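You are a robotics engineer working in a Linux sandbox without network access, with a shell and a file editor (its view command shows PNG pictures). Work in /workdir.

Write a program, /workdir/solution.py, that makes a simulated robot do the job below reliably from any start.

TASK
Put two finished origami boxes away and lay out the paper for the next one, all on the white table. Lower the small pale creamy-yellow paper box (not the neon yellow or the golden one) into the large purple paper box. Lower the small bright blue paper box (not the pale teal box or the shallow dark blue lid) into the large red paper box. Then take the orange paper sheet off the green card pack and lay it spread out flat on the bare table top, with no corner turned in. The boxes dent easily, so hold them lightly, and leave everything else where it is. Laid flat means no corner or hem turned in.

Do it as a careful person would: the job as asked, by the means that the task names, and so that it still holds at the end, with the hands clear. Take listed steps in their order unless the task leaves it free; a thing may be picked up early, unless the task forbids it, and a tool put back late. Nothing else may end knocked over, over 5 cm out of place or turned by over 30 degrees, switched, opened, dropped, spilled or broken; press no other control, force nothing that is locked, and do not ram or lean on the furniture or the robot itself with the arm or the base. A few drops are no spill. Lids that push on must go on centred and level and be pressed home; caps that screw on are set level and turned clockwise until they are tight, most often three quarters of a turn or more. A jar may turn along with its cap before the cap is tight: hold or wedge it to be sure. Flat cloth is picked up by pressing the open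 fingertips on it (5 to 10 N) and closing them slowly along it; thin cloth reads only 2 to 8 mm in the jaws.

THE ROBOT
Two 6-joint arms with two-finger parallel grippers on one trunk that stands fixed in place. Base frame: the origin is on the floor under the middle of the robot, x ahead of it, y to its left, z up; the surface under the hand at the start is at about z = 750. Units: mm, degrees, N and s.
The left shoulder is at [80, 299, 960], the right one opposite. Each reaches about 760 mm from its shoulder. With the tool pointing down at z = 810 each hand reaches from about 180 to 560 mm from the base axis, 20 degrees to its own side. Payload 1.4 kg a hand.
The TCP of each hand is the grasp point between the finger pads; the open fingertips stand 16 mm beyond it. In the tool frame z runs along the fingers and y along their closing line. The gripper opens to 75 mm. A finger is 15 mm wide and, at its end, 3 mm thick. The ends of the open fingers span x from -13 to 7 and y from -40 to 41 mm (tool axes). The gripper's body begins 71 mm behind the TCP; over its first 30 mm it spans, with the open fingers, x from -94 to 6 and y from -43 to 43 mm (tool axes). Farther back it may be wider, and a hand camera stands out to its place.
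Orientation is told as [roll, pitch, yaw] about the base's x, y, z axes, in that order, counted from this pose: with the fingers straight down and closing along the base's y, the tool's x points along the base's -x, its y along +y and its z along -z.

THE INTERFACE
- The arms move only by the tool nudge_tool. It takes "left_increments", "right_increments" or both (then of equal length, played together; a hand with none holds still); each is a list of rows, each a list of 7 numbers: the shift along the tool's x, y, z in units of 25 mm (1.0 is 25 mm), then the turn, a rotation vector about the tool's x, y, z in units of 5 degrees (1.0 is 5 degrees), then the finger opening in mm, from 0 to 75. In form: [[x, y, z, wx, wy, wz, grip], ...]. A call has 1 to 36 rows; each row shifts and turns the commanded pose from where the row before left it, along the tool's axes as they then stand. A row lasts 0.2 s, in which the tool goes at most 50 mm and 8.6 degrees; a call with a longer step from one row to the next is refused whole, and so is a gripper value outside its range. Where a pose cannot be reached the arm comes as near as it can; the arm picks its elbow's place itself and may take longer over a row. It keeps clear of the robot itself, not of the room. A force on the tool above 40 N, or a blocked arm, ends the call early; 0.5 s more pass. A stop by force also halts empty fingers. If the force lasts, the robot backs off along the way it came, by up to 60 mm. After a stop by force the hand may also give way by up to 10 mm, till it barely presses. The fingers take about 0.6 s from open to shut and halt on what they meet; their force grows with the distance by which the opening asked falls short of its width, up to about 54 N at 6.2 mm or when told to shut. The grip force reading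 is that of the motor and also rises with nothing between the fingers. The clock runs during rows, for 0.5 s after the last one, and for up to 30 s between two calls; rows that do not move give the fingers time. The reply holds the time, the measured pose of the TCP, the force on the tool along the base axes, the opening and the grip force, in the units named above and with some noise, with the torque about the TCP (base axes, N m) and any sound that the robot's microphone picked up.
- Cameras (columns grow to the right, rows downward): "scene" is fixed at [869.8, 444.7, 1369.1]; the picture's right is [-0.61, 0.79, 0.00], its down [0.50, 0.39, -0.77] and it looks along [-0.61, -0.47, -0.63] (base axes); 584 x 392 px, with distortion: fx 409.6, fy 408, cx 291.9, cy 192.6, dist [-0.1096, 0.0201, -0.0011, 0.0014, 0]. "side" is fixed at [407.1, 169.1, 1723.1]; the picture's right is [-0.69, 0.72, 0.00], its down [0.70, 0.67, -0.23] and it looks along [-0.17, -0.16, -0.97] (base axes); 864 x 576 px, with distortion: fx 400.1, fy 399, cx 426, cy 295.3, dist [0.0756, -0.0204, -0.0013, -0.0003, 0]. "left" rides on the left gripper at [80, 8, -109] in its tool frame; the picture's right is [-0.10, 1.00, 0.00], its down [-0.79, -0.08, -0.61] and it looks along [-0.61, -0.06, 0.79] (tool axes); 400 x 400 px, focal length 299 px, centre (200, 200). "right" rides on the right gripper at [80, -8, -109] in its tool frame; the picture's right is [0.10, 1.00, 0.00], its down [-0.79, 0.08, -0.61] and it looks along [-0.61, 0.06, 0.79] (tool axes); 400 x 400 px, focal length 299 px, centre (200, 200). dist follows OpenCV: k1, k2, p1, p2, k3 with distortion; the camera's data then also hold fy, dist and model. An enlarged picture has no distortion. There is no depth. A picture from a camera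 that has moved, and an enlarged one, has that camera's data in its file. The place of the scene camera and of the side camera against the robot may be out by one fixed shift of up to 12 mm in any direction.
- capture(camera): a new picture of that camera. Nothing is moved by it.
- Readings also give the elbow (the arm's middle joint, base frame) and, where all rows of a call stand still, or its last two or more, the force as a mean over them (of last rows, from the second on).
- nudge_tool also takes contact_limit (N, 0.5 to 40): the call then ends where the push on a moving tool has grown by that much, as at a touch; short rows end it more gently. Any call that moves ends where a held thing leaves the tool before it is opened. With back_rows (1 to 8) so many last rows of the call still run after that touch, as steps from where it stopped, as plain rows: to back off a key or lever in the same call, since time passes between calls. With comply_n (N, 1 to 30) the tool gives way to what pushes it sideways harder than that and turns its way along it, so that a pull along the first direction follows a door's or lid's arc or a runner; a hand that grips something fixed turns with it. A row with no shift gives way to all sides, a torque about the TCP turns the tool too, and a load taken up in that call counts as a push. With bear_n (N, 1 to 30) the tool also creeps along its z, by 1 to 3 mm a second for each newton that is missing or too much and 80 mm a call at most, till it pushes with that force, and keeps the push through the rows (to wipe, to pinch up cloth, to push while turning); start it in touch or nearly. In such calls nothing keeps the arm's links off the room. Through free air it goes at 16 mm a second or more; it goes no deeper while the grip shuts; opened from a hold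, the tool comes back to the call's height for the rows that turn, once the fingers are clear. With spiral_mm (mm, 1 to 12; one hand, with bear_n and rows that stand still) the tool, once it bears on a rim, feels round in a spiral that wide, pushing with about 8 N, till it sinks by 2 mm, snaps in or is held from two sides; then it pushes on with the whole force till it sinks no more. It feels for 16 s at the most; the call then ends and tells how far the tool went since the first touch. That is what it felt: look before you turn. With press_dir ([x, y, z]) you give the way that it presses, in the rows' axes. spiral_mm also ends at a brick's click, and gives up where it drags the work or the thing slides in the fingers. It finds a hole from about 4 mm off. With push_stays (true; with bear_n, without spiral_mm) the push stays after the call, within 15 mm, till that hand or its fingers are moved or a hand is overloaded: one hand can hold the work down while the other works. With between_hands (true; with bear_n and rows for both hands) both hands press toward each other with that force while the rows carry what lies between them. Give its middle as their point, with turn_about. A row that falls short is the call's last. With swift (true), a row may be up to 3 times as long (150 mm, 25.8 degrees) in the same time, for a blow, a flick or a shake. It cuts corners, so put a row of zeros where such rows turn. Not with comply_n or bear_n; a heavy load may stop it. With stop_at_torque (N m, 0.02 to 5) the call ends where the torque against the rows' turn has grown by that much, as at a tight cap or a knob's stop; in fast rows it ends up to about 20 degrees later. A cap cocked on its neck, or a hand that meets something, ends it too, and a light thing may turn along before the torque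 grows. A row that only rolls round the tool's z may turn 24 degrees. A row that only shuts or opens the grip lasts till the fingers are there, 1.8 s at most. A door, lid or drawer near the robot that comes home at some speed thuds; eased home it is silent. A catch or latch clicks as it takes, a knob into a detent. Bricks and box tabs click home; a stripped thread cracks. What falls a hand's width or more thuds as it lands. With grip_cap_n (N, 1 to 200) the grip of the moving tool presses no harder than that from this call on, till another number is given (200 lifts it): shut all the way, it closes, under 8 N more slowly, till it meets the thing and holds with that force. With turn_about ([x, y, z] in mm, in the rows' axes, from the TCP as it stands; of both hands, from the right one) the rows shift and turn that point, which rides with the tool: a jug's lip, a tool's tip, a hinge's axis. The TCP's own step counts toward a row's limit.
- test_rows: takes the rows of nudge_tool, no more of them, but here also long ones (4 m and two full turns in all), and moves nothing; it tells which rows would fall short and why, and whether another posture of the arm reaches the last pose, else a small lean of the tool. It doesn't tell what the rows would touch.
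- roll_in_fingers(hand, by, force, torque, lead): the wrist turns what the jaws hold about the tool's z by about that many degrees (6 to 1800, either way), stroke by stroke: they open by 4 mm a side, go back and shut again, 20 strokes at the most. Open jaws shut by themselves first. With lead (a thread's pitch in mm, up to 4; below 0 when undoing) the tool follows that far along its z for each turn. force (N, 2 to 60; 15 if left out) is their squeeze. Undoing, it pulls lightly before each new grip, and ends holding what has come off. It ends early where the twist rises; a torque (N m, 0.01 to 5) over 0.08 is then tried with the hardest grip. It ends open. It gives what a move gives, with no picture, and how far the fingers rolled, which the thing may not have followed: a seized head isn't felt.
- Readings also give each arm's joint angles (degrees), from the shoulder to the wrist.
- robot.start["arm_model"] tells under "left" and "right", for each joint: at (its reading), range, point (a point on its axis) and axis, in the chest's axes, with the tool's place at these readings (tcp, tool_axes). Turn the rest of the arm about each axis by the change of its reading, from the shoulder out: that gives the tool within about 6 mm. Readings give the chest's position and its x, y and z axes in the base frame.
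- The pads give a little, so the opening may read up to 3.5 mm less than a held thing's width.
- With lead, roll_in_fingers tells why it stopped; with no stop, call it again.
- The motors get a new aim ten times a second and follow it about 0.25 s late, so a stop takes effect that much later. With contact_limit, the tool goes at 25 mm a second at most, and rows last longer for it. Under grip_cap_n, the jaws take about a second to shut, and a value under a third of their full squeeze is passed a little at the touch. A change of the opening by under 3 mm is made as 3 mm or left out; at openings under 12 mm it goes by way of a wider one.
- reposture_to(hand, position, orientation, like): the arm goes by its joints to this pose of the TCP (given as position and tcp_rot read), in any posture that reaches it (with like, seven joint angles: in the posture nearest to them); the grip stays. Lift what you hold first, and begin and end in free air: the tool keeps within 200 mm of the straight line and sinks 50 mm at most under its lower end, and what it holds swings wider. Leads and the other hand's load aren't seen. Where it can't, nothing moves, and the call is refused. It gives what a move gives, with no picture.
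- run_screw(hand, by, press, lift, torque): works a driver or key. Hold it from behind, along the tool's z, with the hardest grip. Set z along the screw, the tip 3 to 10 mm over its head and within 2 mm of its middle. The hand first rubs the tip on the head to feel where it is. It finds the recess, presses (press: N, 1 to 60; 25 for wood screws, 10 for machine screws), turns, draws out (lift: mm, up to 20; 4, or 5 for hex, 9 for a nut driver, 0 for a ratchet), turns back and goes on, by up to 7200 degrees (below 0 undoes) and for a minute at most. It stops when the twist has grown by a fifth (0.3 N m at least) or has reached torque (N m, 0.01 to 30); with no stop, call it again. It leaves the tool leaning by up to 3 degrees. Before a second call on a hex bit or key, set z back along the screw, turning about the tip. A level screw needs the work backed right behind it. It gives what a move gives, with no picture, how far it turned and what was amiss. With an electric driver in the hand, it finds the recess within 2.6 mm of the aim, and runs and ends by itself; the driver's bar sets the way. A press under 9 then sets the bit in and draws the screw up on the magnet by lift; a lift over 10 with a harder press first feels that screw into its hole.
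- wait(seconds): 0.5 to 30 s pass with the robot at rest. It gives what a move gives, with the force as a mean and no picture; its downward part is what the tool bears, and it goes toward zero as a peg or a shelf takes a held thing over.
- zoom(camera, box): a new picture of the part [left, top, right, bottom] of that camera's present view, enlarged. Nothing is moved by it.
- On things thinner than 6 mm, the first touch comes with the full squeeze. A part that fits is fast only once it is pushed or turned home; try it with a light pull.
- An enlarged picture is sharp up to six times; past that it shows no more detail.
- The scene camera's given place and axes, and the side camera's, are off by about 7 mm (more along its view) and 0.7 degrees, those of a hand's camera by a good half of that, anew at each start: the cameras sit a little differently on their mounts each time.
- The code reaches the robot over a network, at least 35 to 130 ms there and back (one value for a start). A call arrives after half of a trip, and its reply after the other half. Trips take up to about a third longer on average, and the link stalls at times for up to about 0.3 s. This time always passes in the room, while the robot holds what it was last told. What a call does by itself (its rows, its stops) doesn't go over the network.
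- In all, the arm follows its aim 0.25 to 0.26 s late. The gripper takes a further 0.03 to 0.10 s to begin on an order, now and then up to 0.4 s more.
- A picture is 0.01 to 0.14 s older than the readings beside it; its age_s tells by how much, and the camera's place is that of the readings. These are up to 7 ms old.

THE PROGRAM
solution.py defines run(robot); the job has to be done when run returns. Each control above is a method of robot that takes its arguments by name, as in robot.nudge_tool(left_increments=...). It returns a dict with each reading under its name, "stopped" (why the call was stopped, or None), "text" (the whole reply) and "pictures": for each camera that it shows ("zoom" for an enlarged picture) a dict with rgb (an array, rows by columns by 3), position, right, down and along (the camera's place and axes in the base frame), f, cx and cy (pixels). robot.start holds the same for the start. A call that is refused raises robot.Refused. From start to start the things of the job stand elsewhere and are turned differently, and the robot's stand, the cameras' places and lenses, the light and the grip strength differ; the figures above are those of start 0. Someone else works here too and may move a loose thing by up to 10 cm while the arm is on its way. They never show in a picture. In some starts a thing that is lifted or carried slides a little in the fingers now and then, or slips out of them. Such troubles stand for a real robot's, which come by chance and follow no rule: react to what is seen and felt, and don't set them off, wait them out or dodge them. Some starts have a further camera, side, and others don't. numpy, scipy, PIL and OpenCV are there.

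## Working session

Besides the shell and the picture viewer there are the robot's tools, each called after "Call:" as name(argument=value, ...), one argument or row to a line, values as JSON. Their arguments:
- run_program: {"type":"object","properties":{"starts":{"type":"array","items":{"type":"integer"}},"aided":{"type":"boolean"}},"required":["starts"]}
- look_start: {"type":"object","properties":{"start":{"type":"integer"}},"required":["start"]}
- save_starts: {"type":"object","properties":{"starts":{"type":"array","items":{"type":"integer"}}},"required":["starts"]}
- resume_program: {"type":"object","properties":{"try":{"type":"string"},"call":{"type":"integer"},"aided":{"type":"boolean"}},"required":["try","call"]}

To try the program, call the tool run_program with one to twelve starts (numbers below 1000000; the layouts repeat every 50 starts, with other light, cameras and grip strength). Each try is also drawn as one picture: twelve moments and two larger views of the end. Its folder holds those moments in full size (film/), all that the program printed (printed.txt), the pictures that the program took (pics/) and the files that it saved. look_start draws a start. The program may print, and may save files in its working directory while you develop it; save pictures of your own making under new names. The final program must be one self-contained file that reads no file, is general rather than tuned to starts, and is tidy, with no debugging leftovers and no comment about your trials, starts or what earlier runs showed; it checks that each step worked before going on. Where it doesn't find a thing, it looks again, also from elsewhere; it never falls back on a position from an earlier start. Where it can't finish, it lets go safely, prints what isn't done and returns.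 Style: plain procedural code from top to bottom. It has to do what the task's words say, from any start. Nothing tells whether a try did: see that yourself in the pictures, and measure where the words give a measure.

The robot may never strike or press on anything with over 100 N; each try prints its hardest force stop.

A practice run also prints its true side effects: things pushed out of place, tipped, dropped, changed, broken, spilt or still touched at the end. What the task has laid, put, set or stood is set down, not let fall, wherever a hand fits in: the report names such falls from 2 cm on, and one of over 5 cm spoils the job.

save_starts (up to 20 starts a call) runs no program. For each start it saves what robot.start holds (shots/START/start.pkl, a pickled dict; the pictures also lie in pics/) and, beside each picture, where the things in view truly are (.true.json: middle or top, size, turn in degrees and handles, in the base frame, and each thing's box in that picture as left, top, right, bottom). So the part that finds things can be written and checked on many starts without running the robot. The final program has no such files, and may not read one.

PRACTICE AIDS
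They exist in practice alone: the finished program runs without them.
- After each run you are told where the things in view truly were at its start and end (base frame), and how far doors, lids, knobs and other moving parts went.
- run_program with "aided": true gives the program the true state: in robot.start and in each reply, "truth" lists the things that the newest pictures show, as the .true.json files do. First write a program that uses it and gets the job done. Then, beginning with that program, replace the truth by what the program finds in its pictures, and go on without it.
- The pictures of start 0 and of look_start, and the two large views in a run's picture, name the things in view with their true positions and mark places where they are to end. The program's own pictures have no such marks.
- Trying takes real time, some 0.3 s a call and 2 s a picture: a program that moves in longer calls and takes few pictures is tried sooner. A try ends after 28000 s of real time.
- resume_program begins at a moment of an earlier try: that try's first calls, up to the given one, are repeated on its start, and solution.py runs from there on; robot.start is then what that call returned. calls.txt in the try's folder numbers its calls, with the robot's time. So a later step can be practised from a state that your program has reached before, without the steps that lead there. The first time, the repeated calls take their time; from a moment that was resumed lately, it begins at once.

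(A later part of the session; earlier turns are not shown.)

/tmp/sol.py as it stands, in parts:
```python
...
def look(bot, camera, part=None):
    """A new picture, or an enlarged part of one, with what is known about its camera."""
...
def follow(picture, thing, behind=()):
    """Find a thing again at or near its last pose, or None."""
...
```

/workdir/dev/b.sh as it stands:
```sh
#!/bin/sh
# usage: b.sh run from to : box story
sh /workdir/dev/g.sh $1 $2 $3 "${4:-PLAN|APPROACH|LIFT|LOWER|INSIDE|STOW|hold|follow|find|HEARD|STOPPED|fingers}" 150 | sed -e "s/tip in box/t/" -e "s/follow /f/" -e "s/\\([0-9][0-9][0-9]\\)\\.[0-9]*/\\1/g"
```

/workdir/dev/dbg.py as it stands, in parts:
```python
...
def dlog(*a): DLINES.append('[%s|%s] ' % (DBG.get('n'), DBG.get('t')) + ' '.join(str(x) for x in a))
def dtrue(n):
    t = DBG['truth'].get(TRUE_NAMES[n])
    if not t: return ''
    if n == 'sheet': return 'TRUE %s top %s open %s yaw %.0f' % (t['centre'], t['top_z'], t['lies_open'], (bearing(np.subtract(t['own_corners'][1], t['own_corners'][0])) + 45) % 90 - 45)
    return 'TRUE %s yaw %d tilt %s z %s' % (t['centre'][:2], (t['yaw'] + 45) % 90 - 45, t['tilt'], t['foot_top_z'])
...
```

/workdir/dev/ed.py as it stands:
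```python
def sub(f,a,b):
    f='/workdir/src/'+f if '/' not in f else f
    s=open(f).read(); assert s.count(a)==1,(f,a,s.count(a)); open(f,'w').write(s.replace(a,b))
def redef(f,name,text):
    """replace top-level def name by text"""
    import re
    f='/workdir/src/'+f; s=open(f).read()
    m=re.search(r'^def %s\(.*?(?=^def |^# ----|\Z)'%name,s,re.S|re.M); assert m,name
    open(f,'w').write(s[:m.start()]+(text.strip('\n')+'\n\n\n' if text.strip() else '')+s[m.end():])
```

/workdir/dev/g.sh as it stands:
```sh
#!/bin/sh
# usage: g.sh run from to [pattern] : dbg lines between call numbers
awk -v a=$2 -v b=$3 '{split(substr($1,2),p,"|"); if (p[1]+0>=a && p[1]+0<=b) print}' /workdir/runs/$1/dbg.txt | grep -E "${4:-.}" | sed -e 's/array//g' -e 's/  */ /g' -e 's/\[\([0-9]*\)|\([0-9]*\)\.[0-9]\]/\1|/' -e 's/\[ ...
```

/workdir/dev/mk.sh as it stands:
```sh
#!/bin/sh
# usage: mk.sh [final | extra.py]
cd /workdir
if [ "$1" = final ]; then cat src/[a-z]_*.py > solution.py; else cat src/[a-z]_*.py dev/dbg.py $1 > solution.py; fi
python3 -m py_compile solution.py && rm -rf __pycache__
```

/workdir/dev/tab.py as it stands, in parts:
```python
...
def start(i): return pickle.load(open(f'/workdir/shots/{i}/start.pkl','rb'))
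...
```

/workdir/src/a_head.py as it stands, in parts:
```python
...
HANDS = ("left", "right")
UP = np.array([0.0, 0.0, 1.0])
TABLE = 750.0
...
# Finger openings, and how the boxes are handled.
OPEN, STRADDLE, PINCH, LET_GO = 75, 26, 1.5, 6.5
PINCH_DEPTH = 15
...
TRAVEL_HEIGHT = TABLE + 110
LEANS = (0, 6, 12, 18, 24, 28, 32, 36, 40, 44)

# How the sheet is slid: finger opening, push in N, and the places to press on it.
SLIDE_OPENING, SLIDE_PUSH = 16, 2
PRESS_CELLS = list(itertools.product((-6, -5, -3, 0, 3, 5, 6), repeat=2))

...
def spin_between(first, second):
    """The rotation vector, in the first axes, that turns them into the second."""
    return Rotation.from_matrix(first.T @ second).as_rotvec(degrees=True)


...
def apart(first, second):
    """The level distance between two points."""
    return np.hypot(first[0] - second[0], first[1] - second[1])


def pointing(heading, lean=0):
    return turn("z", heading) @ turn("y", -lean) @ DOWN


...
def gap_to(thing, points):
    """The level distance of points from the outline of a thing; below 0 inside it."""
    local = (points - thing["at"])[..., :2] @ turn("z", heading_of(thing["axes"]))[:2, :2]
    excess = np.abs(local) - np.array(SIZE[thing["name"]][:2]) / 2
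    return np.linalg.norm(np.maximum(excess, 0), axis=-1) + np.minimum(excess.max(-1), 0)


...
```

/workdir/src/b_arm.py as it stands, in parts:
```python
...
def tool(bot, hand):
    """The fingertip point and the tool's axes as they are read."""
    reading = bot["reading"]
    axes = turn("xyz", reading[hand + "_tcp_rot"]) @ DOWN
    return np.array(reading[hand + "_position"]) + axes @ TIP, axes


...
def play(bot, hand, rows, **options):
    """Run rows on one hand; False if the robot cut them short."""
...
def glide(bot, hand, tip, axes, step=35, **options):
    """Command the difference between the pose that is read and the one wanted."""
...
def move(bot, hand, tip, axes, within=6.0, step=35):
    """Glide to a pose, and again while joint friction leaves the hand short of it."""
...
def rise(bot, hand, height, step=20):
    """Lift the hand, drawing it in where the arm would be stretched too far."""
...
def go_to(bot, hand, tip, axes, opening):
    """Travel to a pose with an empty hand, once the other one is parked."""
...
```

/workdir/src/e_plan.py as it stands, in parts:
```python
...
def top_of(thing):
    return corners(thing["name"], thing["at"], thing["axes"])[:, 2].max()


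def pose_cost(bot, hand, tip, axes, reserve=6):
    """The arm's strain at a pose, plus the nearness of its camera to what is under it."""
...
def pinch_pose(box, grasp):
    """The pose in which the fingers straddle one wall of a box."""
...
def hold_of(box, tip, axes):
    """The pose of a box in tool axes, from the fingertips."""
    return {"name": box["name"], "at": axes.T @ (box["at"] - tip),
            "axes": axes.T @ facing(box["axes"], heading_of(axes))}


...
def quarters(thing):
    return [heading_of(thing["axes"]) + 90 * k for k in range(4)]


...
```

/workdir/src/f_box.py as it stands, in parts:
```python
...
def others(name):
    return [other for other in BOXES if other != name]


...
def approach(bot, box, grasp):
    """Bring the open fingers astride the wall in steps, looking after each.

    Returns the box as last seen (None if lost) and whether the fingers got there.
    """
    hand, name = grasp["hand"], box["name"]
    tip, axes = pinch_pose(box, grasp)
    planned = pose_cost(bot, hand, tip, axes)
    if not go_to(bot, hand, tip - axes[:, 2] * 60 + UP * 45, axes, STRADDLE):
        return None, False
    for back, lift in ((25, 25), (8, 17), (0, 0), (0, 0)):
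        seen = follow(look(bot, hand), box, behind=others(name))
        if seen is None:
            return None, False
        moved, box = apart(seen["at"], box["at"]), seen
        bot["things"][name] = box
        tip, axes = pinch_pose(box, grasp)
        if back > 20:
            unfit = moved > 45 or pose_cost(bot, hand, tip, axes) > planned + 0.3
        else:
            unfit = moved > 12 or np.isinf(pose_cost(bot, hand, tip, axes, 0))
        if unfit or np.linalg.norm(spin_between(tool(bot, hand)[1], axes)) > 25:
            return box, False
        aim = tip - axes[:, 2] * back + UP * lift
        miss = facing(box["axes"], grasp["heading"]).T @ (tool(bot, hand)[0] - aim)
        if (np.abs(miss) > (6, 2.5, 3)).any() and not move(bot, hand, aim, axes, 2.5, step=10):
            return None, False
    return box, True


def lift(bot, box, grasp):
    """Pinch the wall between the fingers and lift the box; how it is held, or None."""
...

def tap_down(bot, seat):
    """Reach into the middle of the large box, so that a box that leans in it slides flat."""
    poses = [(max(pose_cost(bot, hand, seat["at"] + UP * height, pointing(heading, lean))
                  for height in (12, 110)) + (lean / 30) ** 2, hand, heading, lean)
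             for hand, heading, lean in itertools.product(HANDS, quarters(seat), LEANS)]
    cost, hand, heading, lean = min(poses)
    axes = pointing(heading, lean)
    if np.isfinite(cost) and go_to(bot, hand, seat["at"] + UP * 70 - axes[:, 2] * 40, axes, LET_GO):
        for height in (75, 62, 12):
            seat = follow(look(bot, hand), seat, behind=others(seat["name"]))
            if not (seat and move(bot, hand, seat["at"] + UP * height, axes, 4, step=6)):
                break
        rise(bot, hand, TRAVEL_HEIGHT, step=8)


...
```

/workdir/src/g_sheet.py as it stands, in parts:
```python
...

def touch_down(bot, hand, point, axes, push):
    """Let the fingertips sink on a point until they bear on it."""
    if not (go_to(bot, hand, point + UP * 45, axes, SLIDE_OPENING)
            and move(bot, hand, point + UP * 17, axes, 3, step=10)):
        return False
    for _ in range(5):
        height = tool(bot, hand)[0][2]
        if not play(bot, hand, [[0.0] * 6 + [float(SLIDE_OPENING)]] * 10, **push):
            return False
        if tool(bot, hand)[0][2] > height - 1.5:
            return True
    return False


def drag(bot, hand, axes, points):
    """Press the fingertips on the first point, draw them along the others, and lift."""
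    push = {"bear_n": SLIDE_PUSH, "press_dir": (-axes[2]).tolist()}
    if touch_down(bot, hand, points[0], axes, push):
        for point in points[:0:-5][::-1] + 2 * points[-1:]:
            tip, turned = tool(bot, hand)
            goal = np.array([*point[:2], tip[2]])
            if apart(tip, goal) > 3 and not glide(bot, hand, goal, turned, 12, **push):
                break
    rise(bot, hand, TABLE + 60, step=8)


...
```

```bash
cd /workdir && python3 - <<'E'
import sys; sys.path.insert(0,'dev')
from ed import *
redef('g_sheet.py','touch_down','')
redef('g_sheet.py','drag','''def drag(bot, hand, axes, points):
    """Press the fingertips on the first point, draw them along the others, and lift."""
    if touch_down(bot, hand, points[0], axes):
        for point in points[:0:-5][::-1] + 2 * points[-1:]:
            tip, turned = tool(bot, hand)
            goal = np.array([*point[:2], tip[2]])
            if apart(tip, goal) > 3 and not glide(bot, hand, goal, turned, 12, **light_push(axes)):
                break
    rise(bot, hand, TABLE + 60, step=8)
''')
s=open('src/b_arm.py').read().rstrip('\n')+'''


def light_push(axes):
    """The options with which a hand keeps bearing lightly straight down."""
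    return {"bear_n": PUSH, "press_dir": (-axes[2]).tolist()}


def touch_down(bot, hand, point, axes):
    """Let the fingertips sink from above a point until they bear on something."""
    if not (go_to(bot, hand, point + UP * 45, axes, PRESSING)
            and move(bot, hand, point + UP * 17, axes, 3, step=10)):
        return False
    for _ in range(5):
        height = tool(bot, hand)[0][2]
        if not play(bot, hand, [[0.0] * 6 + [float(PRESSING)]] * 10, **light_push(axes)):
            return False
        if tool(bot, hand)[0][2] > height - 1.5:
            return True
    return False


'''
open('src/b_arm.py','w').write(s)
sub('a_head.py','''OPEN, STRADDLE, PINCH, LET_GO = 75, 26, 1.5, 6.5''','''OPEN, STRADDLE, PRESSING, LET_GO, PINCH = 75, 26, 16, 6.5, 1.5''')
sub('a_head.py','''# How the sheet is slid: finger opening, push in N, and the places to press on it.
SLIDE_OPENING, SLIDE_PUSH = 16, 2
''','''# The push of pressing fingertips in N, and the places on the sheet where they may press.
PUSH = 2
''')
redef('f_box.py','tap_down','''def tap_down(bot, seat):
    """Touch the middle of the large box, so that a box that leans in it slides flat."""
    poses = [(max(pose_cost(bot, hand, seat["at"] + UP * height, pointing(heading, lean))
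                  for height in (12, 110)) + (lean / 30) ** 2, hand, heading, lean)
             for hand, heading, lean in itertools.product(HANDS, quarters(seat), LEANS)]
    cost, hand, heading, lean = min(poses)
    axes = pointing(heading, lean)
    if np.isfinite(cost) and go_to(bot, hand, seat["at"] + UP * 75 - axes[:, 2] * 25, axes, PRESSING):
        seat = follow(look(bot, hand), seat, behind=others(seat["name"]))
        if seat:
            touch_down(bot, hand, seat["at"] + UP * 50, axes)
        rise(bot, hand, TRAVEL_HEIGHT, step=8)
''')
redef('e_plan.py','grasps','''def crowded(bot, box, grasp):
    """Whether another box stands where the outer finger of a pinch would come down."""
    tip, axes = pinch_pose(box, grasp)
    outer = tip + grasp["side"] * axes[:, 1] * (STRADDLE / 2 + 3)
    return any(gap_to(thing, outer) < 10 and top_of(thing) > tip[2] - 4
               for thing in bot["things"].values() if thing["name"] != box["name"])


def grasps(bot, box):
    """Every way of pinching the box that an arm can reach, the cheapest first."""
    found = []
    for hand, heading, side, lean in itertools.product(HANDS, quarters(box), (-1, 1), LEANS):
        grasp = {"hand": hand, "heading": heading, "side": side, "lean": lean}
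        tip, axes = pinch_pose(box, grasp)
        cost = (pose_cost(bot, hand, tip, axes) + pose_cost(bot, hand, tip + UP * 50, axes) / 2
                + (lean / 50) ** 2)
        if np.isfinite(cost) and not crowded(bot, box, grasp):
            found.append(dict(grasp, cost=cost, hold=hold_of(box, tip, axes)))
    return sorted(found, key=lambda grasp: grasp["cost"])
''')
E
grep -n "SLIDE_" src/*.py dev/dbg.py; grep -h "PLAN" runs/0{2,3}[0-3,8,9]_*/dbg.txt | grep -o "PLAN [a-z ]* h .* cost [0-9.]*" | awk '{print $NF}' | sort -n | tail -8 | tr '\n' ' '
```

```text
0.60 0.64 0.64 0.67 0.75 0.78 0.78 1.01 
```

```bash
cd /workdir && python3 - <<'E'
import sys; sys.path.insert(0,'dev')
from ed import *
sub('f_box.py','''        if unfit or np.linalg.norm(spin_between(tool(bot, hand)[1], axes)) > 25:
            return box, False''','''        twist = np.linalg.norm(spin_between(tool(bot, hand)[1], axes))
        if unfit or twist > 25 or crowded(bot, box, grasp):
            return box, False''')
E
cat > dev/e13.py <<'E'
# realistic slips: the fingers open for a moment at a random row of the carry; no side camera
_play, _lift, _wake = play, lift, wake
SLIP = {'left': None, 'done': {}, 'rng': None}
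def wake(robot):
    bot = _wake(robot); bot['lens'].pop('side', None)
    SLIP['rng'] = np.random.default_rng(int(abs(sum(robot.start['pictures']['scene']['position']) * 1000)))
    return bot
def lift(bot, box, grasp):
    k = SLIP['done'][box['name']] = SLIP['done'].get(box['name'], 0) + 1
    SLIP['name'] = box['name']
    SLIP['left'] = int(SLIP['rng'].integers(3, 42)) if k <= 2 else None
    return _lift(bot, box, grasp)
def play(bot, hand, rows, **options):
    if SLIP['left'] is not None and bot['grip'][hand] < 2 and any(any(r[:6]) for r in rows):
        n = SLIP['left']
        if n < len(rows):
            SLIP['left'] = None
            rows = [list(r) for r in rows] + [[0.0] * 6 + [bot['grip'][hand]] for _ in range(max(0, n + 5 - len(rows)))]
            for r in rows[n:n + 4]: r[6] = 8.0
            _play(bot, hand, rows, **options)
            look(bot, 'scene'); dlog('=== DROP row', n, 'of', len(rows), dtrue(SLIP['name']))
            return False
        SLIP['left'] -= len(rows)
    return _play(bot, hand, rows, **options)
def lay_sheet(bot): return True
E
sh dev/mk.sh dev/e13.py
```

```text
(no output)
```

Call:
run_program(
  starts=[310,312,314,316,317,318],
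  aided=true,
)

```text
start 310: the program ran to its end; ended at 351 s after 224 calls; force stops 0; side effects: none; picture: runs/036_start310/film.png
truly, at the start (base frame, mm): pale yellow paper box middle [652.0, 231.0, 788.0], turned -65.0 degrees; purple large paper box middle [458.0, 547.0, 768.0], turned 65.0 degrees; blue paper box middle [616.0, 233.0, 763.0], turned -64.0 degrees; red large paper box middle [335.0, 397.0, 768.0], turned 108.0 degrees; orange paper sheet middle [410.0, -80.0, 763.0], its own corners [[330.0, -10.0, 763.0], [340.0, -160.0, 763.0], [490.0, -150.0, 763.0], [480.0, 0.0, 763.0]], 100% lying open; white craft table top [540.0, 0.0, 750.0], turned -90.0 degrees; sealed card pack middle [410.0, -80.0, 756.0], turned -90.0 degrees; coat button middle [555.0, 420.0, 752.0], turned -24.0 degrees; coat button middle [580.0, 360.0, 752.0], turned -61.0 degrees; coat button middle [540.0, 500.0, 752.0], turned -19.0 degrees; pale green paper sheet middle [620.0, 0.0, 751.0], its own corners [[548.0, 78.0, 752.0], [542.0, -72.0, 754.0], [691.0, -78.0, 750.0], [698.0, 72.0, 750.0]], 100% lying open; coat button middle [590.0, 470.0, 752.0], turned -40.0 degrees; coat button middle [620.0, 410.0, 752.0], turned -77.0 degrees
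truly, at the end (base frame, mm): pale yellow paper box middle [455.0, 542.0, 764.0], turned -24.0 degrees; purple large paper box middle [458.0, 547.0, 768.0], turned 65.0 degrees; blue paper box middle [337.0, 397.0, 764.0], turned -68.0 degrees; red large paper box middle [335.0, 397.0, 768.0], turned 108.0 degrees; orange paper sheet middle [410.0, -80.0, 763.0], its own corners [[330.0, -10.0, 763.0], [340.0, -160.0, 763.0], [490.0, -150.0, 763.0], [480.0, 0.0, 763.0]], 100% lying open; white craft table top [540.0, 0.0, 750.0], turned -90.0 degrees; coat button middle [540.0, 500.0, 752.0], turned -19.0 degrees; coat button middle [555.0, 420.0, 752.0], turned -24.0 degrees; coat button middle [580.0, 360.0, 752.0], turned -61.0 degrees; coat button middle [590.0, 470.0, 752.0], turned -40.0 degrees
The pale yellow box did not come up with the fingers.
The pale yellow box is no longer in the fingers.
The blue box did not come up with the fingers.
The blue box did not come up with the fingers.

start 312: the program ran to its end; ended at 594 s after 334 calls; force stops 0; side effects: box pale yellow was dropped, not set down; picture: runs/036_start312/film.png
truly, at the start (base frame, mm): pale yellow paper box middle [652.0, 231.0, 788.0], turned -65.0 degrees; purple large paper box middle [437.0, 294.0, 768.0], turned -25.0 degrees; blue paper box middle [616.0, 233.0, 763.0], turned -64.0 degrees; red large paper box middle [363.0, 118.0, 768.0], turned 68.0 degrees; orange paper sheet middle [410.0, -80.0, 763.0], its own corners [[330.0, -10.0, 763.0], [340.0, -160.0, 763.0], [490.0, -150.0, 763.0], [480.0, 0.0, 763.0]], 100% lying open; white craft table top [540.0, 0.0, 750.0], turned -90.0 degrees; sealed card pack middle [410.0, -80.0,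 756.0], turned -90.0 degrees; coat button middle [580.0, 360.0, 752.0], turned -61.0 degrees; coat button middle [555.0, 420.0, 752.0], turned -24.0 degrees; coat button middle [620.0, 410.0, 752.0], turned -77.0 degrees; coat button middle [540.0, 500.0, 752.0], turned -19.0 degrees; coat button middle [590.0, 470.0, 752.0], turned -40.0 degrees; coat button middle [660.0, 360.0, 752.0], turned -3.0 degrees; neon yellow paper box middle [696.0, 212.0, 763.0], turned -62.0 degrees; pale green paper sheet middle [620.0, 0.0, 751.0], its own corners [[548.0, 78.0, 752.0], [542.0, -72.0, 754.0], [691.0, -78.0, 750.0], [698.0, 72.0, 750.0]], 100% lying open; coat button middle [650.0, 465.0, 752.0], turned -56.0 degrees
truly, at the end (base frame, mm): pale yellow paper box middle [511.0, 275.0, 777.0], turned -99.0 degrees; purple large paper box middle [437.0, 294.0, 768.0], turned -25.0 degrees; blue paper box middle [362.0, 120.0, 764.0], turned 67.0 degrees; red large paper box middle [367.0, 116.0, 768.0], turned 69.0 degrees; orange paper sheet middle [410.0, -80.0, 763.0], its own corners [[330.0, -10.0, 763.0], [340.0, -160.0, 763.0], [490.0, -150.0, 763.0], [480.0, 0.0, 763.0]], 100% lying open; white craft table top [540.0, 0.0, 750.0], turned -90.0 degrees; coat button middle [540.0, 500.0, 752.0], turned -19.0 degrees; coat button middle [555.0, 420.0, 752.0], turned -24.0 degrees
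The pale yellow box is no longer in the fingers.
The pale yellow box is no longer in the fingers.
Not done: the pale yellow box is not in the purple box.
The blue box did not come up with the fingers.
The blue box is no longer in the fingers.

start 314: the program ran to its end; ended at 334 s after 205 calls; force stops 0; side effects: none; picture: runs/036_start314/film.png
truly, at the start (base frame, mm): pale yellow paper box middle [652.0, 231.0, 788.0], turned -65.0 degrees; purple large paper box middle [464.0, 626.0, 768.0], turned -67.0 degrees; blue paper box middle [616.0, 233.0, 763.0], turned -64.0 degrees; red large paper box middle [389.0, 335.0, 768.0], turned -25.0 degrees; orange paper sheet middle [410.0, -80.0, 763.0], its own corners [[330.0, -10.0, 763.0], [340.0, -160.0, 763.0], [490.0, -150.0, 763.0], [480.0, 0.0, 763.0]], 100% lying open; white craft table top [540.0, 0.0, 750.0], turned -90.0 degrees; sealed card pack middle [410.0, -80.0, 756.0], turned -90.0 degrees; coat button middle [555.0, 420.0, 752.0], turned -24.0 degrees; coat button middle [540.0, 500.0, 752.0], turned -19.0 degrees; coat button middle [580.0, 360.0, 752.0], turned -61.0 degrees; coat button middle [590.0, 470.0, 752.0], turned -40.0 degrees; coat button middle [620.0, 410.0, 752.0], turned -77.0 degrees; eraser middle [580.0, 560.0, 756.0], turned -70.0 degrees; coat button middle [650.0, 465.0, 752.0], turned -56.0 degrees; coat button middle [660.0, 360.0, 752.0], turned -3.0 degrees; pale green paper sheet middle [620.0, 0.0, 751.0], its own corners [[548.0, 78.0, 752.0], [542.0, -72.0, 754.0], [691.0, -78.0, 750.0], [698.0, 72.0, 750.0]], 100% lying open
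truly, at the end (base frame, mm): pale yellow paper box middle [463.0, 626.0, 764.0], turned -70.0 degrees; purple large paper box middle [464.0, 627.0, 768.0], turned -67.0 degrees; blue paper box middle [385.0, 337.0, 764.0], turned 66.0 degrees; red large paper box middle [392.0, 333.0, 768.0], turned -25.0 degrees; orange paper sheet middle [410.0, -80.0, 763.0], its own corners [[330.0, -10.0, 763.0], [340.0, -160.0, 763.0], [490.0, -150.0, 763.0], [480.0, 0.0, 763.0]], 100% lying open; white craft table top [540.0, 0.0, 750.0], turned -90.0 degrees; coat button middle [540.0, 500.0, 752.0], turned -19.0 degrees; coat button middle [555.0, 420.0, 752.0], turned -24.0 degrees; coat button middle [580.0, 360.0, 752.0], turned -61.0 degrees; coat button middle [590.0, 470.0, 752.0], turned -40.0 degrees
The blue box is no longer in the fingers.
The blue box did not come up with the fingers.

start 316: the program ran to its end; ended at 622 s after 303 calls; force stops 0; side effects: box blue was dropped, not set down; box pale yellow was dropped, not set down; picture: runs/036_start316/film.png
truly, at the start (base frame, mm): pale yellow paper box middle [602.0, 281.0, 788.0], turned -65.0 degrees; purple large paper box middle [446.0, 357.0, 768.0], turned -34.0 degrees; blue paper box middle [566.0, 283.0, 763.0], turned -64.0 degrees; red large paper box middle [314.0, 148.0, 768.0], turned -147.0 degrees; orange paper sheet middle [360.0, -30.0, 763.0], its own corners [[280.0, 40.0, 763.0], [290.0, -110.0, 763.0], [440.0, -100.0, 763.0], [430.0, 50.0, 763.0]], 100% lying open; white craft table top [490.0, 50.0, 750.0], turned -90.0 degrees; sealed card pack middle [360.0, -30.0, 756.0], turned -90.0 degrees; coat button middle [530.0, 410.0, 752.0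], turned -61.0 degrees; coat button middle [505.0, 470.0, 752.0], turned -24.0 degrees; pale green paper sheet middle [570.0, 50.0, 751.0], its own corners [[498.0, 128.0, 752.0], [492.0, -22.0, 754.0], [641.0, -28.0, 750.0], [648.0, 122.0, 750.0]], 100% lying open; coat button middle [570.0, 460.0, 752.0], turned -77.0 degrees; coat button middle [490.0, 550.0, 752.0], turned -19.0 degrees; coat button middle [610.0, 410.0, 752.0], turned -3.0 degrees; coat button middle [540.0, 520.0, 752.0], turned -40.0 degrees; neon yellow paper box middle [646.0, 262.0, 763.0], turned -62.0 degrees
truly, at the end (base frame, mm): pale yellow paper box middle [440.0, 364.0, 778.0], turned -35.0 degrees; purple large paper box middle [443.0, 357.0, 768.0], turned -34.0 degrees; blue paper box middle [382.0, 191.0, 777.0], turned 13.0 degrees; red large paper box middle [314.0, 148.0, 768.0], turned -147.0 degrees; orange paper sheet middle [360.0, -30.0, 763.0], its own corners [[280.0, 40.0, 763.0], [290.0, -110.0, 763.0], [440.0, -100.0, 763.0], [430.0, 50.0, 763.0]], 100% lying open; white craft table top [490.0, 50.0, 750.0], turned -90.0 degrees; coat button middle [505.0, 470.0, 752.0], turned -24.0 degrees; coat button middle [490.0, 550.0, 752.0], turned -19.0 degrees; coat button middle [530.0, 410.0, 752.0], turned -61.0 degrees; coat button middle [540.0, 520.0, 752.0], turned -40.0 degrees; coat button middle [570.0, 460.0, 752.0], turned -77.0 degrees; eraser middle [530.0, 610.0, 756.0], turned -70.0 degrees
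The pale yellow box is no longer in the fingers.
Not done: the pale yellow box is not in the purple box.
The blue box did not come up with the fingers.
The blue box is no longer in the fingers.
Not done: the blue box is not in the red box.

start 317: the program ran to its end; ended at 295 s after 206 calls; force stops 0; side effects: none; picture: runs/036_start317/film.png
truly, at the start (base frame, mm): pale yellow paper box middle [652.0, 231.0, 788.0], turned -65.0 degrees; purple large paper box middle [420.0, 265.0, 768.0], turned -152.0 degrees; blue paper box middle [616.0, 233.0, 763.0], turned -64.0 degrees; red large paper box middle [393.0, 123.0, 768.0], turned 77.0 degrees; orange paper sheet middle [410.0, -80.0, 763.0], its own corners [[330.0, -10.0, 763.0], [340.0, -160.0, 763.0], [490.0, -150.0, 763.0], [480.0, 0.0, 763.0]], 100% lying open; white craft table top [540.0, 0.0, 750.0], turned -90.0 degrees; sealed card pack middle [410.0, -80.0, 756.0], turned -90.0 degrees; coat button middle [580.0, 360.0, 752.0], turned -61.0 degrees; coat button middle [555.0, 420.0, 752.0], turned -24.0 degrees; coat button middle [540.0, 500.0, 752.0], turned -19.0 degrees; coat button middle [620.0, 410.0, 752.0], turned -77.0 degrees; pale green paper sheet middle [620.0, 0.0, 751.0], its own corners [[548.0, 78.0, 752.0], [542.0, -72.0, 754.0], [691.0, -78.0, 750.0], [698.0, 72.0, 750.0]], 100% lying open; coat button middle [590.0, 470.0, 752.0], turned -40.0 degrees; coat button middle [660.0, 360.0, 752.0], turned -3.0 degrees; neon yellow paper box middle [696.0, 212.0, 763.0], turned -62.0 degrees
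truly, at the end (base frame, mm): pale yellow paper box middle [417.0, 266.0, 764.0], turned 25.0 degrees; purple large paper box middle [421.0, 264.0, 768.0], turned -153.0 degrees; blue paper box middle [385.0, 126.0, 764.0], turned 171.0 degrees; red large paper box middle [393.0, 123.0, 768.0], turned 77.0 degrees; orange paper sheet middle [410.0, -80.0, 763.0], its own corners [[330.0, -10.0, 763.0], [340.0, -160.0, 763.0], [490.0, -150.0, 763.0], [480.0, 0.0, 763.0]], 100% lying open; white craft table top [540.0, 0.0, 750.0], turned -90.0 degrees; coat button middle [540.0, 500.0, 752.0], turned -19.0 degrees; coat button middle [555.0, 420.0, 752.0], turned -24.0 degrees
The pale yellow box is no longer in the fingers.
The pale yellow box did not come up with the fingers.
The blue box is no longer in the fingers.
The blue box did not come up with the fingers.

start 318: the program ran to its end; ended at 236 s after 169 calls; force stops 0; side effects: box blue broken; picture: runs/036_start318/film.png
truly, at the start (base frame, mm): pale yellow paper box middle [602.0, 181.0, 788.0], turned -65.0 degrees; purple large paper box middle [386.0, 309.0, 768.0], turned -4.0 degrees; blue paper box middle [566.0, 183.0, 763.0], turned -64.0 degrees; red large paper box middle [436.0, 136.0, 768.0], turned -18.0 degrees; orange paper sheet middle [360.0, -130.0, 763.0], its own corners [[280.0, -60.0, 763.0], [290.0, -210.0, 763.0], [440.0, -200.0, 763.0], [430.0, -50.0, 763.0]], 100% lying open; white craft table top [490.0, -50.0, 750.0], turned -90.0 degrees; sealed card pack middle [360.0, -130.0, 756.0], turned -90.0 degrees; coat button middle [530.0, 310.0, 752.0], turned -61.0 degrees; coat button middle [505.0, 370.0, 752.0], turned -24.0 degrees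; coat button middle [570.0, 360.0, 752.0], turned -77.0 degrees; coat button middle [490.0, 450.0, 752.0], turned -19.0 degrees; coat button middle [540.0, 420.0, 752.0], turned -40.0 degrees; coat button middle [610.0, 310.0, 752.0], turned -3.0 degrees; pale green paper sheet middle [570.0, -50.0, 751.0], its own corners [[498.0, 28.0, 752.0], [492.0, -122.0, 754.0], [641.0, -128.0, 750.0], [648.0, 22.0, 750.0]], 100% lying open; neon yellow paper box middle [645.0, 162.0, 763.0], turned -62.0 degrees; coat button middle [600.0, 415.0, 752.0], turned -56.0 degrees
truly, at the end (base frame, mm): pale yellow paper box middle [385.0, 310.0, 764.0], turned -94.0 degrees; purple large paper box middle [385.0, 312.0, 768.0], turned -6.0 degrees; blue paper box middle [440.0, 130.0, 762.0], turned -106.0 degrees; red large paper box middle [435.0, 137.0, 768.0], turned -18.0 degrees; orange paper sheet middle [360.0, -130.0, 763.0], its own corners [[280.0, -60.0, 763.0], [290.0, -210.0, 763.0], [440.0, -200.0, 763.0], [430.0, -50.0, 763.0]], 100% lying open; white craft table top [490.0, -50.0, 750.0], turned -90.0 degrees; coat button middle [490.0, 450.0, 752.0], turned -19.0 degrees; coat button middle [505.0, 370.0, 752.0], turned -24.0 degrees; eraser middle [530.0, 510.0, 756.0], turned -70.0 degrees; coat button middle [540.0, 420.0, 752.0], turned -40.0 degrees; coat button middle [530.0, 310.0, 752.0], turned -61.0 degrees; sealed card pack middle [360.0, -130.0, 756.0], turned -90.0 degrees; coat button middle [570.0, 360.0, 752.0], turned -77.0 degrees; bone folder middle [580.0, -355.0, 753.0], turned -6.0 degrees
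The pale yellow box is no longer in the fingers.
The pale yellow box is no longer in the fingers.
The blue box is no longer in the fingers.
```

```bash
cd /workdir && for s in 310 312 314 316 317 318; do echo == $s; grep -h "DROP\|TAP\|=== STOW" runs/036_start$s/dbg.txt | cut -c1-130; done; sh dev/b.sh 036_start318 95 170 "DROP|TAP|STOW|PLAN|LIFT|LOWER|find|follow|hold|INSIDE|move|fingers" | cut -c1-160 | grep -v "move l .*1040\|fingers" | head -50
```

```text
== 310
[25|43.0] === DROP row 2 of 7 TRUE [647.0, 232.0] yaw 25 tilt 0 z [775.0, 801.0]
[51|82.5] === DROP row 7 of 12 TRUE [455.0, 542.0] yaw -24 tilt 0 z [751.0, 777.0]
[79|133.4] === STOW pale yellow True
[102|163.7] === DROP row 7 of 12 TRUE [608.0, 236.0] yaw 26 tilt 0 z [750.0, 775.0]
[133|205.7] === DROP row 4 of 12 TRUE [603.0, 236.0] yaw 26 tilt 0 z [750.0, 775.0]
[223|344.8] === STOW blue True
== 312
[21|32.0] === DROP row 1 of 6 TRUE [652.0, 231.0] yaw 24 tilt 0 z [775.0, 801.0]
[53|82.6] === DROP row 16 of 22 TRUE [511.0, 275.0] yaw -9 tilt 90 z [749.0, 805.0]
[231|434.1] === STOW pale yellow False
[259|471.7] === DROP row 10 of 15 TRUE [611.0, 235.0] yaw 26 tilt 0 z [750.0, 775.0]
[286|514.1] === DROP row 16 of 33 TRUE [486.0, 189.0] yaw -38 tilt 0 z [750.0, 775.0]
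[334|593.6] === STOW blue True
== 314
[19|30.3] === DROP row 3 of 8 TRUE [644.0, 234.0] yaw 24 tilt 0 z [775.0, 801.0]
[63|107.4] === STOW pale yellow True
[82|136.5] === DROP row 7 of 21 TRUE [569.0, 244.0] yaw 32 tilt 0 z [750.0, 775.0]
[117|183.0] === DROP row 10 of 15 TRUE [566.0, 246.0] yaw 32 tilt 0 z [750.0, 775.0]
[204|327.2] === STOW blue True
== 316
[33|50.5] === DROP row 1 of 9 TRUE [445.0, 364.0] yaw -35 tilt 90 z [750.0, 806.0]
[56|91.5] === TAP
[74|126.5] === TAP
[82|143.9] === STOW pale yellow False
[121|193.0] === DROP row 9 of 14 TRUE [554.0, 284.0] yaw 27 tilt 0 z [750.0, 775.0]
[159|250.1] === DROP row 17 of 24 TRUE [382.0, 191.0] yaw 13 tilt 83 z [747.0, 806.0]
[302|615.6] === STOW blue False
== 317
[31|44.6] === DROP row 12 of 23 TRUE [544.0, 246.0] yaw 25 tilt 0 z [750.0, 775.0]
[51|74.3] === DROP row 12 of 17 TRUE [535.0, 248.0] yaw 26 tilt 0 z [750.0, 775.0]
[93|138.3] === STOW pale yellow True
[120|175.7] === DROP row 0 of 31 TRUE [620.0, 231.0] yaw 27 tilt 0 z [750.0, 775.0]
[150|217.2] === DROP row 2 of 7 TRUE [617.0, 232.0] yaw 27 tilt 0 z [750.0, 775.0]
[206|294.6] === STOW blue True
== 318
[21|35.2] === DROP row 8 of 22 TRUE [559.0, 204.0] yaw 19 tilt 0 z [775.0, 801.0]
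[46|69.7] === DROP row 1 of 18 TRUE [560.0, 205.0] yaw 19 tilt 0 z [775.0, 801.0]
[90|124.8] === STOW pale yellow True
[113|153.4] === DROP row 4 of 13 TRUE [544.0, 184.0] yaw 19 tilt 0 z [750.0, 775.0]
[151|207.3] === DROP row 3 of 8 TRUE [441.0, 129.0] yaw -16 tilt 0 z [751.0, 777.0]
[169|236.0] === STOW blue True
95| move l [551 205 804] err [-1.2 0.8 -0.1] [-0.2 0.2 -0.1] 
96| f#30 blue [566 182 747] yaw 27 up [0.1 -1.1] m 0.96 s 0.99 TRUE [563, 183] yaw 26 tilt 0 z [750, 775]
100| move l [554 206 783] err [1.7 0.1 0.] [0. 0. -0.2] 
101| f#31 blue [565 183 749] yaw 27 up [-0.4 0.] m 0.95 s 0.95 TRUE [563, 183] yaw 26 tilt 0 z [750, 775]
104| move l [555 207 760] err [-1.1 0.7 -2.] [-0.2 0.2 0.2] 
105| f#32 blue [565 183 749] yaw 26 up [-1.9 0.6] m 0.95 s 0.87 TRUE [563, 183] yaw 26 tilt 0 z [750, 775]
110| move l [556 208 825] err [1.1 -0.3 3.3] [0. 0. 0.] 
111| hold #33 t [0.3 27.3 11.3] pitch 17 F 2.1 blue [568 183 818] yaw 24 up [-1.8 1.2] m 0.96 s 0.88 TRUE [565, 184] yaw 26 tilt 0 
111| LIFT ok
113| === DROP row 4 of 13 TRUE [544, 184] yaw 19 tilt 0 z [750, 775]
113| move l [442 174 827] err [1.9 1.6 2.4] [-0.4 0. -0.4] STOPPED None
114| hold None TRUE [544, 184] yaw 19 tilt 0 z [750, 775]
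114| LOWER False SLIPPED
116| move l [444 176 879] err [-3.3 0.4 -3.1] [0.1 -0.2 0.2] 
119| find blue [555 200 741] yaw 19 up [-0.2 0.] m 0.89 s 0.94 TRUE [544, 184] yaw 19 tilt 0 z [750, 775]
119| PLAN blue left h -71 side -1 lean 12 cost 0.06 ('red', ([448, 147 , 747]))
121| move l [526 201 855] err [1.4 0.4 4.7] [-0.4 -0.4 -0.1] 
122| f#37 blue [548 179 745] yaw 20 up [-1.2 0.3] m 0.95 s 0.99 TRUE [544, 184] yaw 19 tilt 0 z [750, 775]
123| move l [521 173 805] err [-0.3 -1.4 -0.8] [0.8 -0.1 0.7] 
124| f#38 blue [546 178 746] yaw 20 up [-1.4 0.3] m 0.95 s 0.98 TRUE [544, 184] yaw 19 tilt 0 z [750, 775]
125| move l [521 169 781] err [-1.3 0.6 -0.8] [-0.3 0.3 -0.1] 
126| f#39 blue [545 178 748] yaw 21 up [-1.3 -0.4] m 0.96 s 0.94 TRUE [544, 184] yaw 19 tilt 0 z [750, 775]
128| move l [520 167 758] err [0.9 0.4 -1.1] [-0.1 0.2 0.1] 
129| f#40 blue [545 178 748] yaw 20 up [-0.2 -1.1] m 0.94 s 0.87 TRUE [544, 184] yaw 19 tilt 0 z [750, 775]
142| move l [522 168 823] err [1.6 -1.5 3.1] [0.1 -0.3 -0.] 
143| hold #41 t [3.2 -25. 3.4] pitch 11 F 3.2 blue [546 177 823] yaw 19 up [-1.2 0.7] m 0.97 s 0.86 TRUE [546, 182] yaw 20 tilt 2 z 
143| LIFT ok
144| move l [427 160 820] err [0.8 -0.3 1.9] [-0.4 0.2 -0.9] 
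145| hold #42 t [3.3 -25.1 3.2] pitch 11 F 4.1 blue [453 156 818] yaw -18 up [0.4 0.3] m 0.96 s 0.86 TRUE [454, 160] yaw -16 tilt 2
145| f#42 red [437 131 750] yaw -18 up [-1. 0.5] m 0.97 s 0.44 TRUE [436, 136] yaw -18 tilt 0 z [750, 786]
146| move l [414 135 806] err [1.3 -0.2 1.3] [-0. -0.6 1.] 
147| hold #43 t [3.4 -25.1 2.7] pitch 10 F 3.9 blue [440 130 805] yaw -19 up [-0.5 1.3] m 0.96 s 0.86 TRUE [441, 135] yaw -17 tilt 
147| f#43 red [437 131 751] yaw -17 up [-1.5 0.2] m 0.98 s 0.62 TRUE [436, 136] yaw -18 tilt 0 z [750, 786]
148| move l [413 135 799] err [0.3 -0.7 1.1] [-0.5 0.3 0.2] 
149| hold #44 t [3. -25.3 2.9] pitch 10 F 3.8 blue [439 130 798] yaw -18 up [-1.8 0.1] m 0.96 s 0.85 TRUE [440, 134] yaw -15 tilt 5 
149| f#44 red [437 131 751] yaw -17 up [-1.6 0.2] m 0.98 s 0.56 TRUE [436, 136] yaw -18 tilt 0 z [750, 786]
151| === DROP row 3 of 8 TRUE [441, 129] yaw -16 tilt 0 z [751, 777]
151| move l [413 135 777] err [3.1 -1.8 6.3] [-1. -0.2 -0.1] STOPPED None
152| hold #46 t [5.8 -25.3 10.4] pitch -10 F 0.0 blue [442 127 772] yaw -17 up [3.3 19.3] m 0.91 s 0.59 TRUE [441, 129] yaw -16 til
155| move l [412 132 784] err [-0.2 0. -1.] [0.2 0.1 -0.] 
156| hold #47 t [5.8 -25.3 10.4] pitch -10 F 0.0 blue [438 130 773] yaw -17 up [-1.5 0.] m 1.00 s 0.69 TRUE [441, 129] yaw -16 tilt
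160| move l [412 132 764] err [1.9 -0.6 7.9] [-0.8 1. 0.1] 
160| LOWER True held
164| move l [413 132 822] err [-0.5 1.5 0.5] [0.4 -0.2 0.2] 
166| move l [413 134 860] err [-0.5 0.4 -0.8] [0.1 0.2 0.] 
169| f#49 red [448 146 749] yaw -18 up [-0.2 -0.5] m 0.98 s 0.64 TRUE [435, 137] yaw -18 tilt 0 z [750, 786]
169| INSIDE 0.47 0.041
169| STOWED True True TRUE [440, 130] yaw -16 tilt 0 z [749, 775]
169| === STOW blue True
```

```bash
cd /workdir && grep -h " hold #" runs/02[2-9]_*/dbg.txt runs/03[1-6]_*/dbg.txt | grep -o " F [0-9.-]*" | awk '{print $2}' | sort -n | awk '{a[NR]=$1} END{print NR; for(i=1;i<=25;i++) printf "%s ", a[i]; print ""}'; grep " hold #" runs/02[2-9]_*/dbg.txt runs/03[1-6]_*/dbg.txt | grep " F \(0\.\|-\|1\.[0-4]\)" | cut -c1-200 | head -20
```

```text
488
0.0 0.0 0.0 0.0 0.0 0.0 0.1 0.1 0.1 0.2 0.2 0.4 0.4 0.5 0.7 0.7 0.8 0.9 1.1 1.1 1.2 1.3 1.3 1.3 1.3 
runs/022_start102/dbg.txt:[94|116.5]   hold #21 tip in box [  2.1 -25.6   6.5] pitch 21 F 0.0 blue [566.  228.5 819.4] yaw 25 up [-0.6 -3.9] m 0.96 s 0.87 TRUE [565.0, 230.0] yaw 27 tilt 2 z [817.0, 8
runs/022_start102/dbg.txt:[97|122.0]   hold #22 tip in box [  4.1 -24.8   5.9] pitch 21 F 0.2 blue [300.4 169.2 828.1] yaw -28 up [-0.5  0.2] m 0.96 s 0.89 TRUE [300.0, 167.0] yaw -25 tilt 3 z [829.0,
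runs/022_start102/dbg.txt:[100|125.2]   hold #23 tip in box [  5.1 -24.5   5.3] pitch 21 F 0.4 blue [286.8 154.5 800.9] yaw -28 up [-0.5 -1. ] m 0.97 s 0.89 TRUE [286.0, 151.0] yaw -24 tilt 3 z [801.0
runs/022_start102/dbg.txt:[102|126.5]   hold #24 tip in box [  5.7 -24.5   5. ] pitch 21 F 0.1 blue [287.8 153.  795.8] yaw -27 up [-0.7 -0.7] m 0.97 s 0.88 TRUE [287.0, 149.0] yaw -24 tilt 3 z [795.0
runs/022_start102/dbg.txt:[104|128.4]   hold #25 tip in box [  5.3 -24.4   5.1] pitch 20 F 0.1 blue [287.8 151.8 771.9] yaw -27 up [-1.3  1.3] m 0.98 s 0.74 TRUE [287.0, 148.0] yaw -23 tilt 4 z [771.0
runs/023_start104/dbg.txt:[96|113.6]   hold #21 tip in box [ 4.1 27.8 12.7] pitch 26 F 1.4 blue [618.6 234.7 810.4] yaw 28 up [1.  2.9] m 0.96 s 0.92 TRUE [615.0, 233.0] yaw 26 tilt 1 z [814.0, 841.0]
runs/023_start104/dbg.txt:[99|119.9]   hold #22 tip in box [ 3.5 28.1 13.4] pitch 26 F 1.4 blue [319.  118.4 820.5] yaw 26 up [-0.6  1.1] m 0.96 s 0.91 TRUE [314.0, 115.0] yaw 26 tilt 2 z [824.0, 852.
runs/023_start104/dbg.txt:[102|123.2]   hold #23 tip in box [ 2.5 28.1 13.9] pitch 26 F 1.1 blue [342.3 132.3 800.9] yaw 29 up [-0.2  1. ] m 0.97 s 0.92 TRUE [337.0, 128.0] yaw 30 tilt 2 z [804.0, 833
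runs/023_start104/dbg.txt:[104|124.4]   hold #24 tip in box [ 2.5 28.6 14.1] pitch 26 F 1.4 blue [341.6 130.6 795. ] yaw 29 up [-0.2  0.8] m 0.97 s 0.92 TRUE [337.0, 128.0] yaw 31 tilt 3 z [798.0, 827
runs/023_start104/dbg.txt:[107|127.4]   hold #25 tip in box [ 2.3 28.8 13.9] pitch 26 F 1.1 blue [341.6 128.9 771.3] yaw 30 up [-0.4 -0.1] m 0.98 s 0.79 TRUE [337.0, 126.0] yaw 31 tilt 3 z [774.0, 804
runs/023_start111/dbg.txt:[31|47.5]   hold #9 tip in box [ 1.8 25.3 10.7] pitch 5 F 1.3 pale yellow [ 391.  -124.9  794.4] yaw -26 up [2.5 0.2] m 0.96 s 0.87 TRUE [391.0, -119.0] yaw -26 tilt 1 z [799
runs/028_start196/dbg.txt:[131|197.2]   hold #44 tip in box [ 0.8 26.4  6.9] pitch -9 F 1.2 blue [349.2 -22.5 803.2] yaw -13 up [-0.5 -2.4] m 0.96 s 0.84 TRUE [358.0, -32.0] yaw -11 tilt 7 z [801.0, 8
runs/029_start221/dbg.txt:[25|41.1]   hold #8 tip in box [ 7.3 25.9 10. ] pitch 28 F 1.3 pale yellow [352.1 353.6 808.5] yaw 17 up [-0.8 -0.5] m 0.98 s 0.88 TRUE [350.0, 350.0] yaw 18 tilt 1 z [805.0,
runs/029_start221/dbg.txt:[63|89.5]   hold #22 tip in box [ 0.8 27.5  9.9] pitch 16 F 1.3 blue [430.5  94.5 822. ] yaw 25 up [-1.2  1.1] m 0.96 s 0.87 TRUE [431.0, 101.0] yaw 29 tilt 5 z [817.0, 849.0
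runs/029_start221/dbg.txt:[70|97.5]   hold #24 tip in box [-0.1 27.9 10.8] pitch 17 F 0.7 blue [427.4  78.3 801.1] yaw 26 up [-2.5  2.4] m 0.97 s 0.87 TRUE [427.0, 86.0] yaw 31 tilt 5 z [796.0, 828.0]
runs/029_start221/dbg.txt:[73|101.0]   hold #25 tip in box [ 0.4 28.  10.7] pitch 17 F 1.4 blue [426.8  78.2 778.4] yaw 26 up [-2.9  2. ] m 0.98 s 0.84 TRUE [427.0, 86.0] yaw 31 tilt 5 z [774.0, 806.0
runs/031_start1027/dbg.txt:[48|62.8]   hold #6 tip in box [-1.9 27.2 18.7] pitch 26 F 0.1 pale yellow [608.6 228.8 807.6] yaw 30 up [-0.5  4. ] m 0.97 s 0.89 
runs/031_start1027/dbg.txt:[52|71.2]   hold #7 tip in box [-1.4 26.1 19.5] pitch 24 F 0.0 pale yellow [299.2 269.1 828.1] yaw 20 up [-0.9  1.1] m 0.98 s 0.89 
runs/031_start1027/dbg.txt:[54|73.6]   hold #8 tip in box [-1.3 26.1 19.1] pitch 24 F 0.0 pale yellow [319.8 254.7 810.2] yaw 22 up [-2.6  2. ] m 0.97 s 0.88 
runs/031_start1027/dbg.txt:[57|76.1]   hold #9 tip in box [-0.8 26.3 18.9] pitch 24 F 0.2 pale yellow [319.5 252.2 800.8] yaw 22 up [-2.6  2. ] m 0.97 s 0.88 
```

```bash
cd /workdir && grep -l "left the tool" runs/*/dbg.txt | tr '\n' ' '; for d in $(grep -l "left the tool" runs/0[23]*/dbg.txt); do echo "== $d"; grep -B3 -A2 "left the tool" $d | grep -v follow | cut -c1-175 | head -12; done
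```

```text
runs/031_start1026/dbg.txt runs/031_start1033/dbg.txt == runs/031_start1026/dbg.txt
[34|50.4]     move l [349.7 354.5 784.2] err [3.7 1.3 1.8] [ 0.5 -0.4 -0.8] 
[35|50.4]   hold #10 tip in box [ 8.  26.5  4.6] pitch 33 F 9.2 pale yellow [378.6 343.6 784.6] yaw -9 up [-5.6  3.4] m 0.89 s 0.84 
[36|52.6]     move l [350.2 356.5 760.6] err [-11.6  -1.6   0.3] [-0.9  1.1  1.9] STOPPED stopped in row 6 (left hand): the held thing left the tool; the commanded pose is now
[37|52.6]   hold #11 tip in box [ 8.  26.5  4.6] pitch 33 F 3.8 pale yellow [363.7 343.  757.3] yaw -8 up [-1.2  2.4] m 0.99 s 0.16 
[37|52.6] LOWER False held
== runs/031_start1033/dbg.txt
[62|79.1] APPROACH True True
[63|80.2]     fingers 1.5 1.8 6.2
[64|81.6]     move l [503.4 256.8 826.1] err [ -5.9   0.2 -58.7] [-0.9  1.5  0. ] STOPPED stopped in row 5 (left hand): the held thing left the tool; the commanded pose is now
[66|87.6]     move l [497.5 257.  826.1] err [-0.8  0.2 -1. ] [-0.2  0.4  0. ] 
[67|87.6]   hold #21 tip in box [-2.  27.4 11.9] pitch 1 F 3.1 blue [509.9 233.7 812.1] yaw 26 up [ 3.5 -0.6] m 0.95 s 0.83 
```

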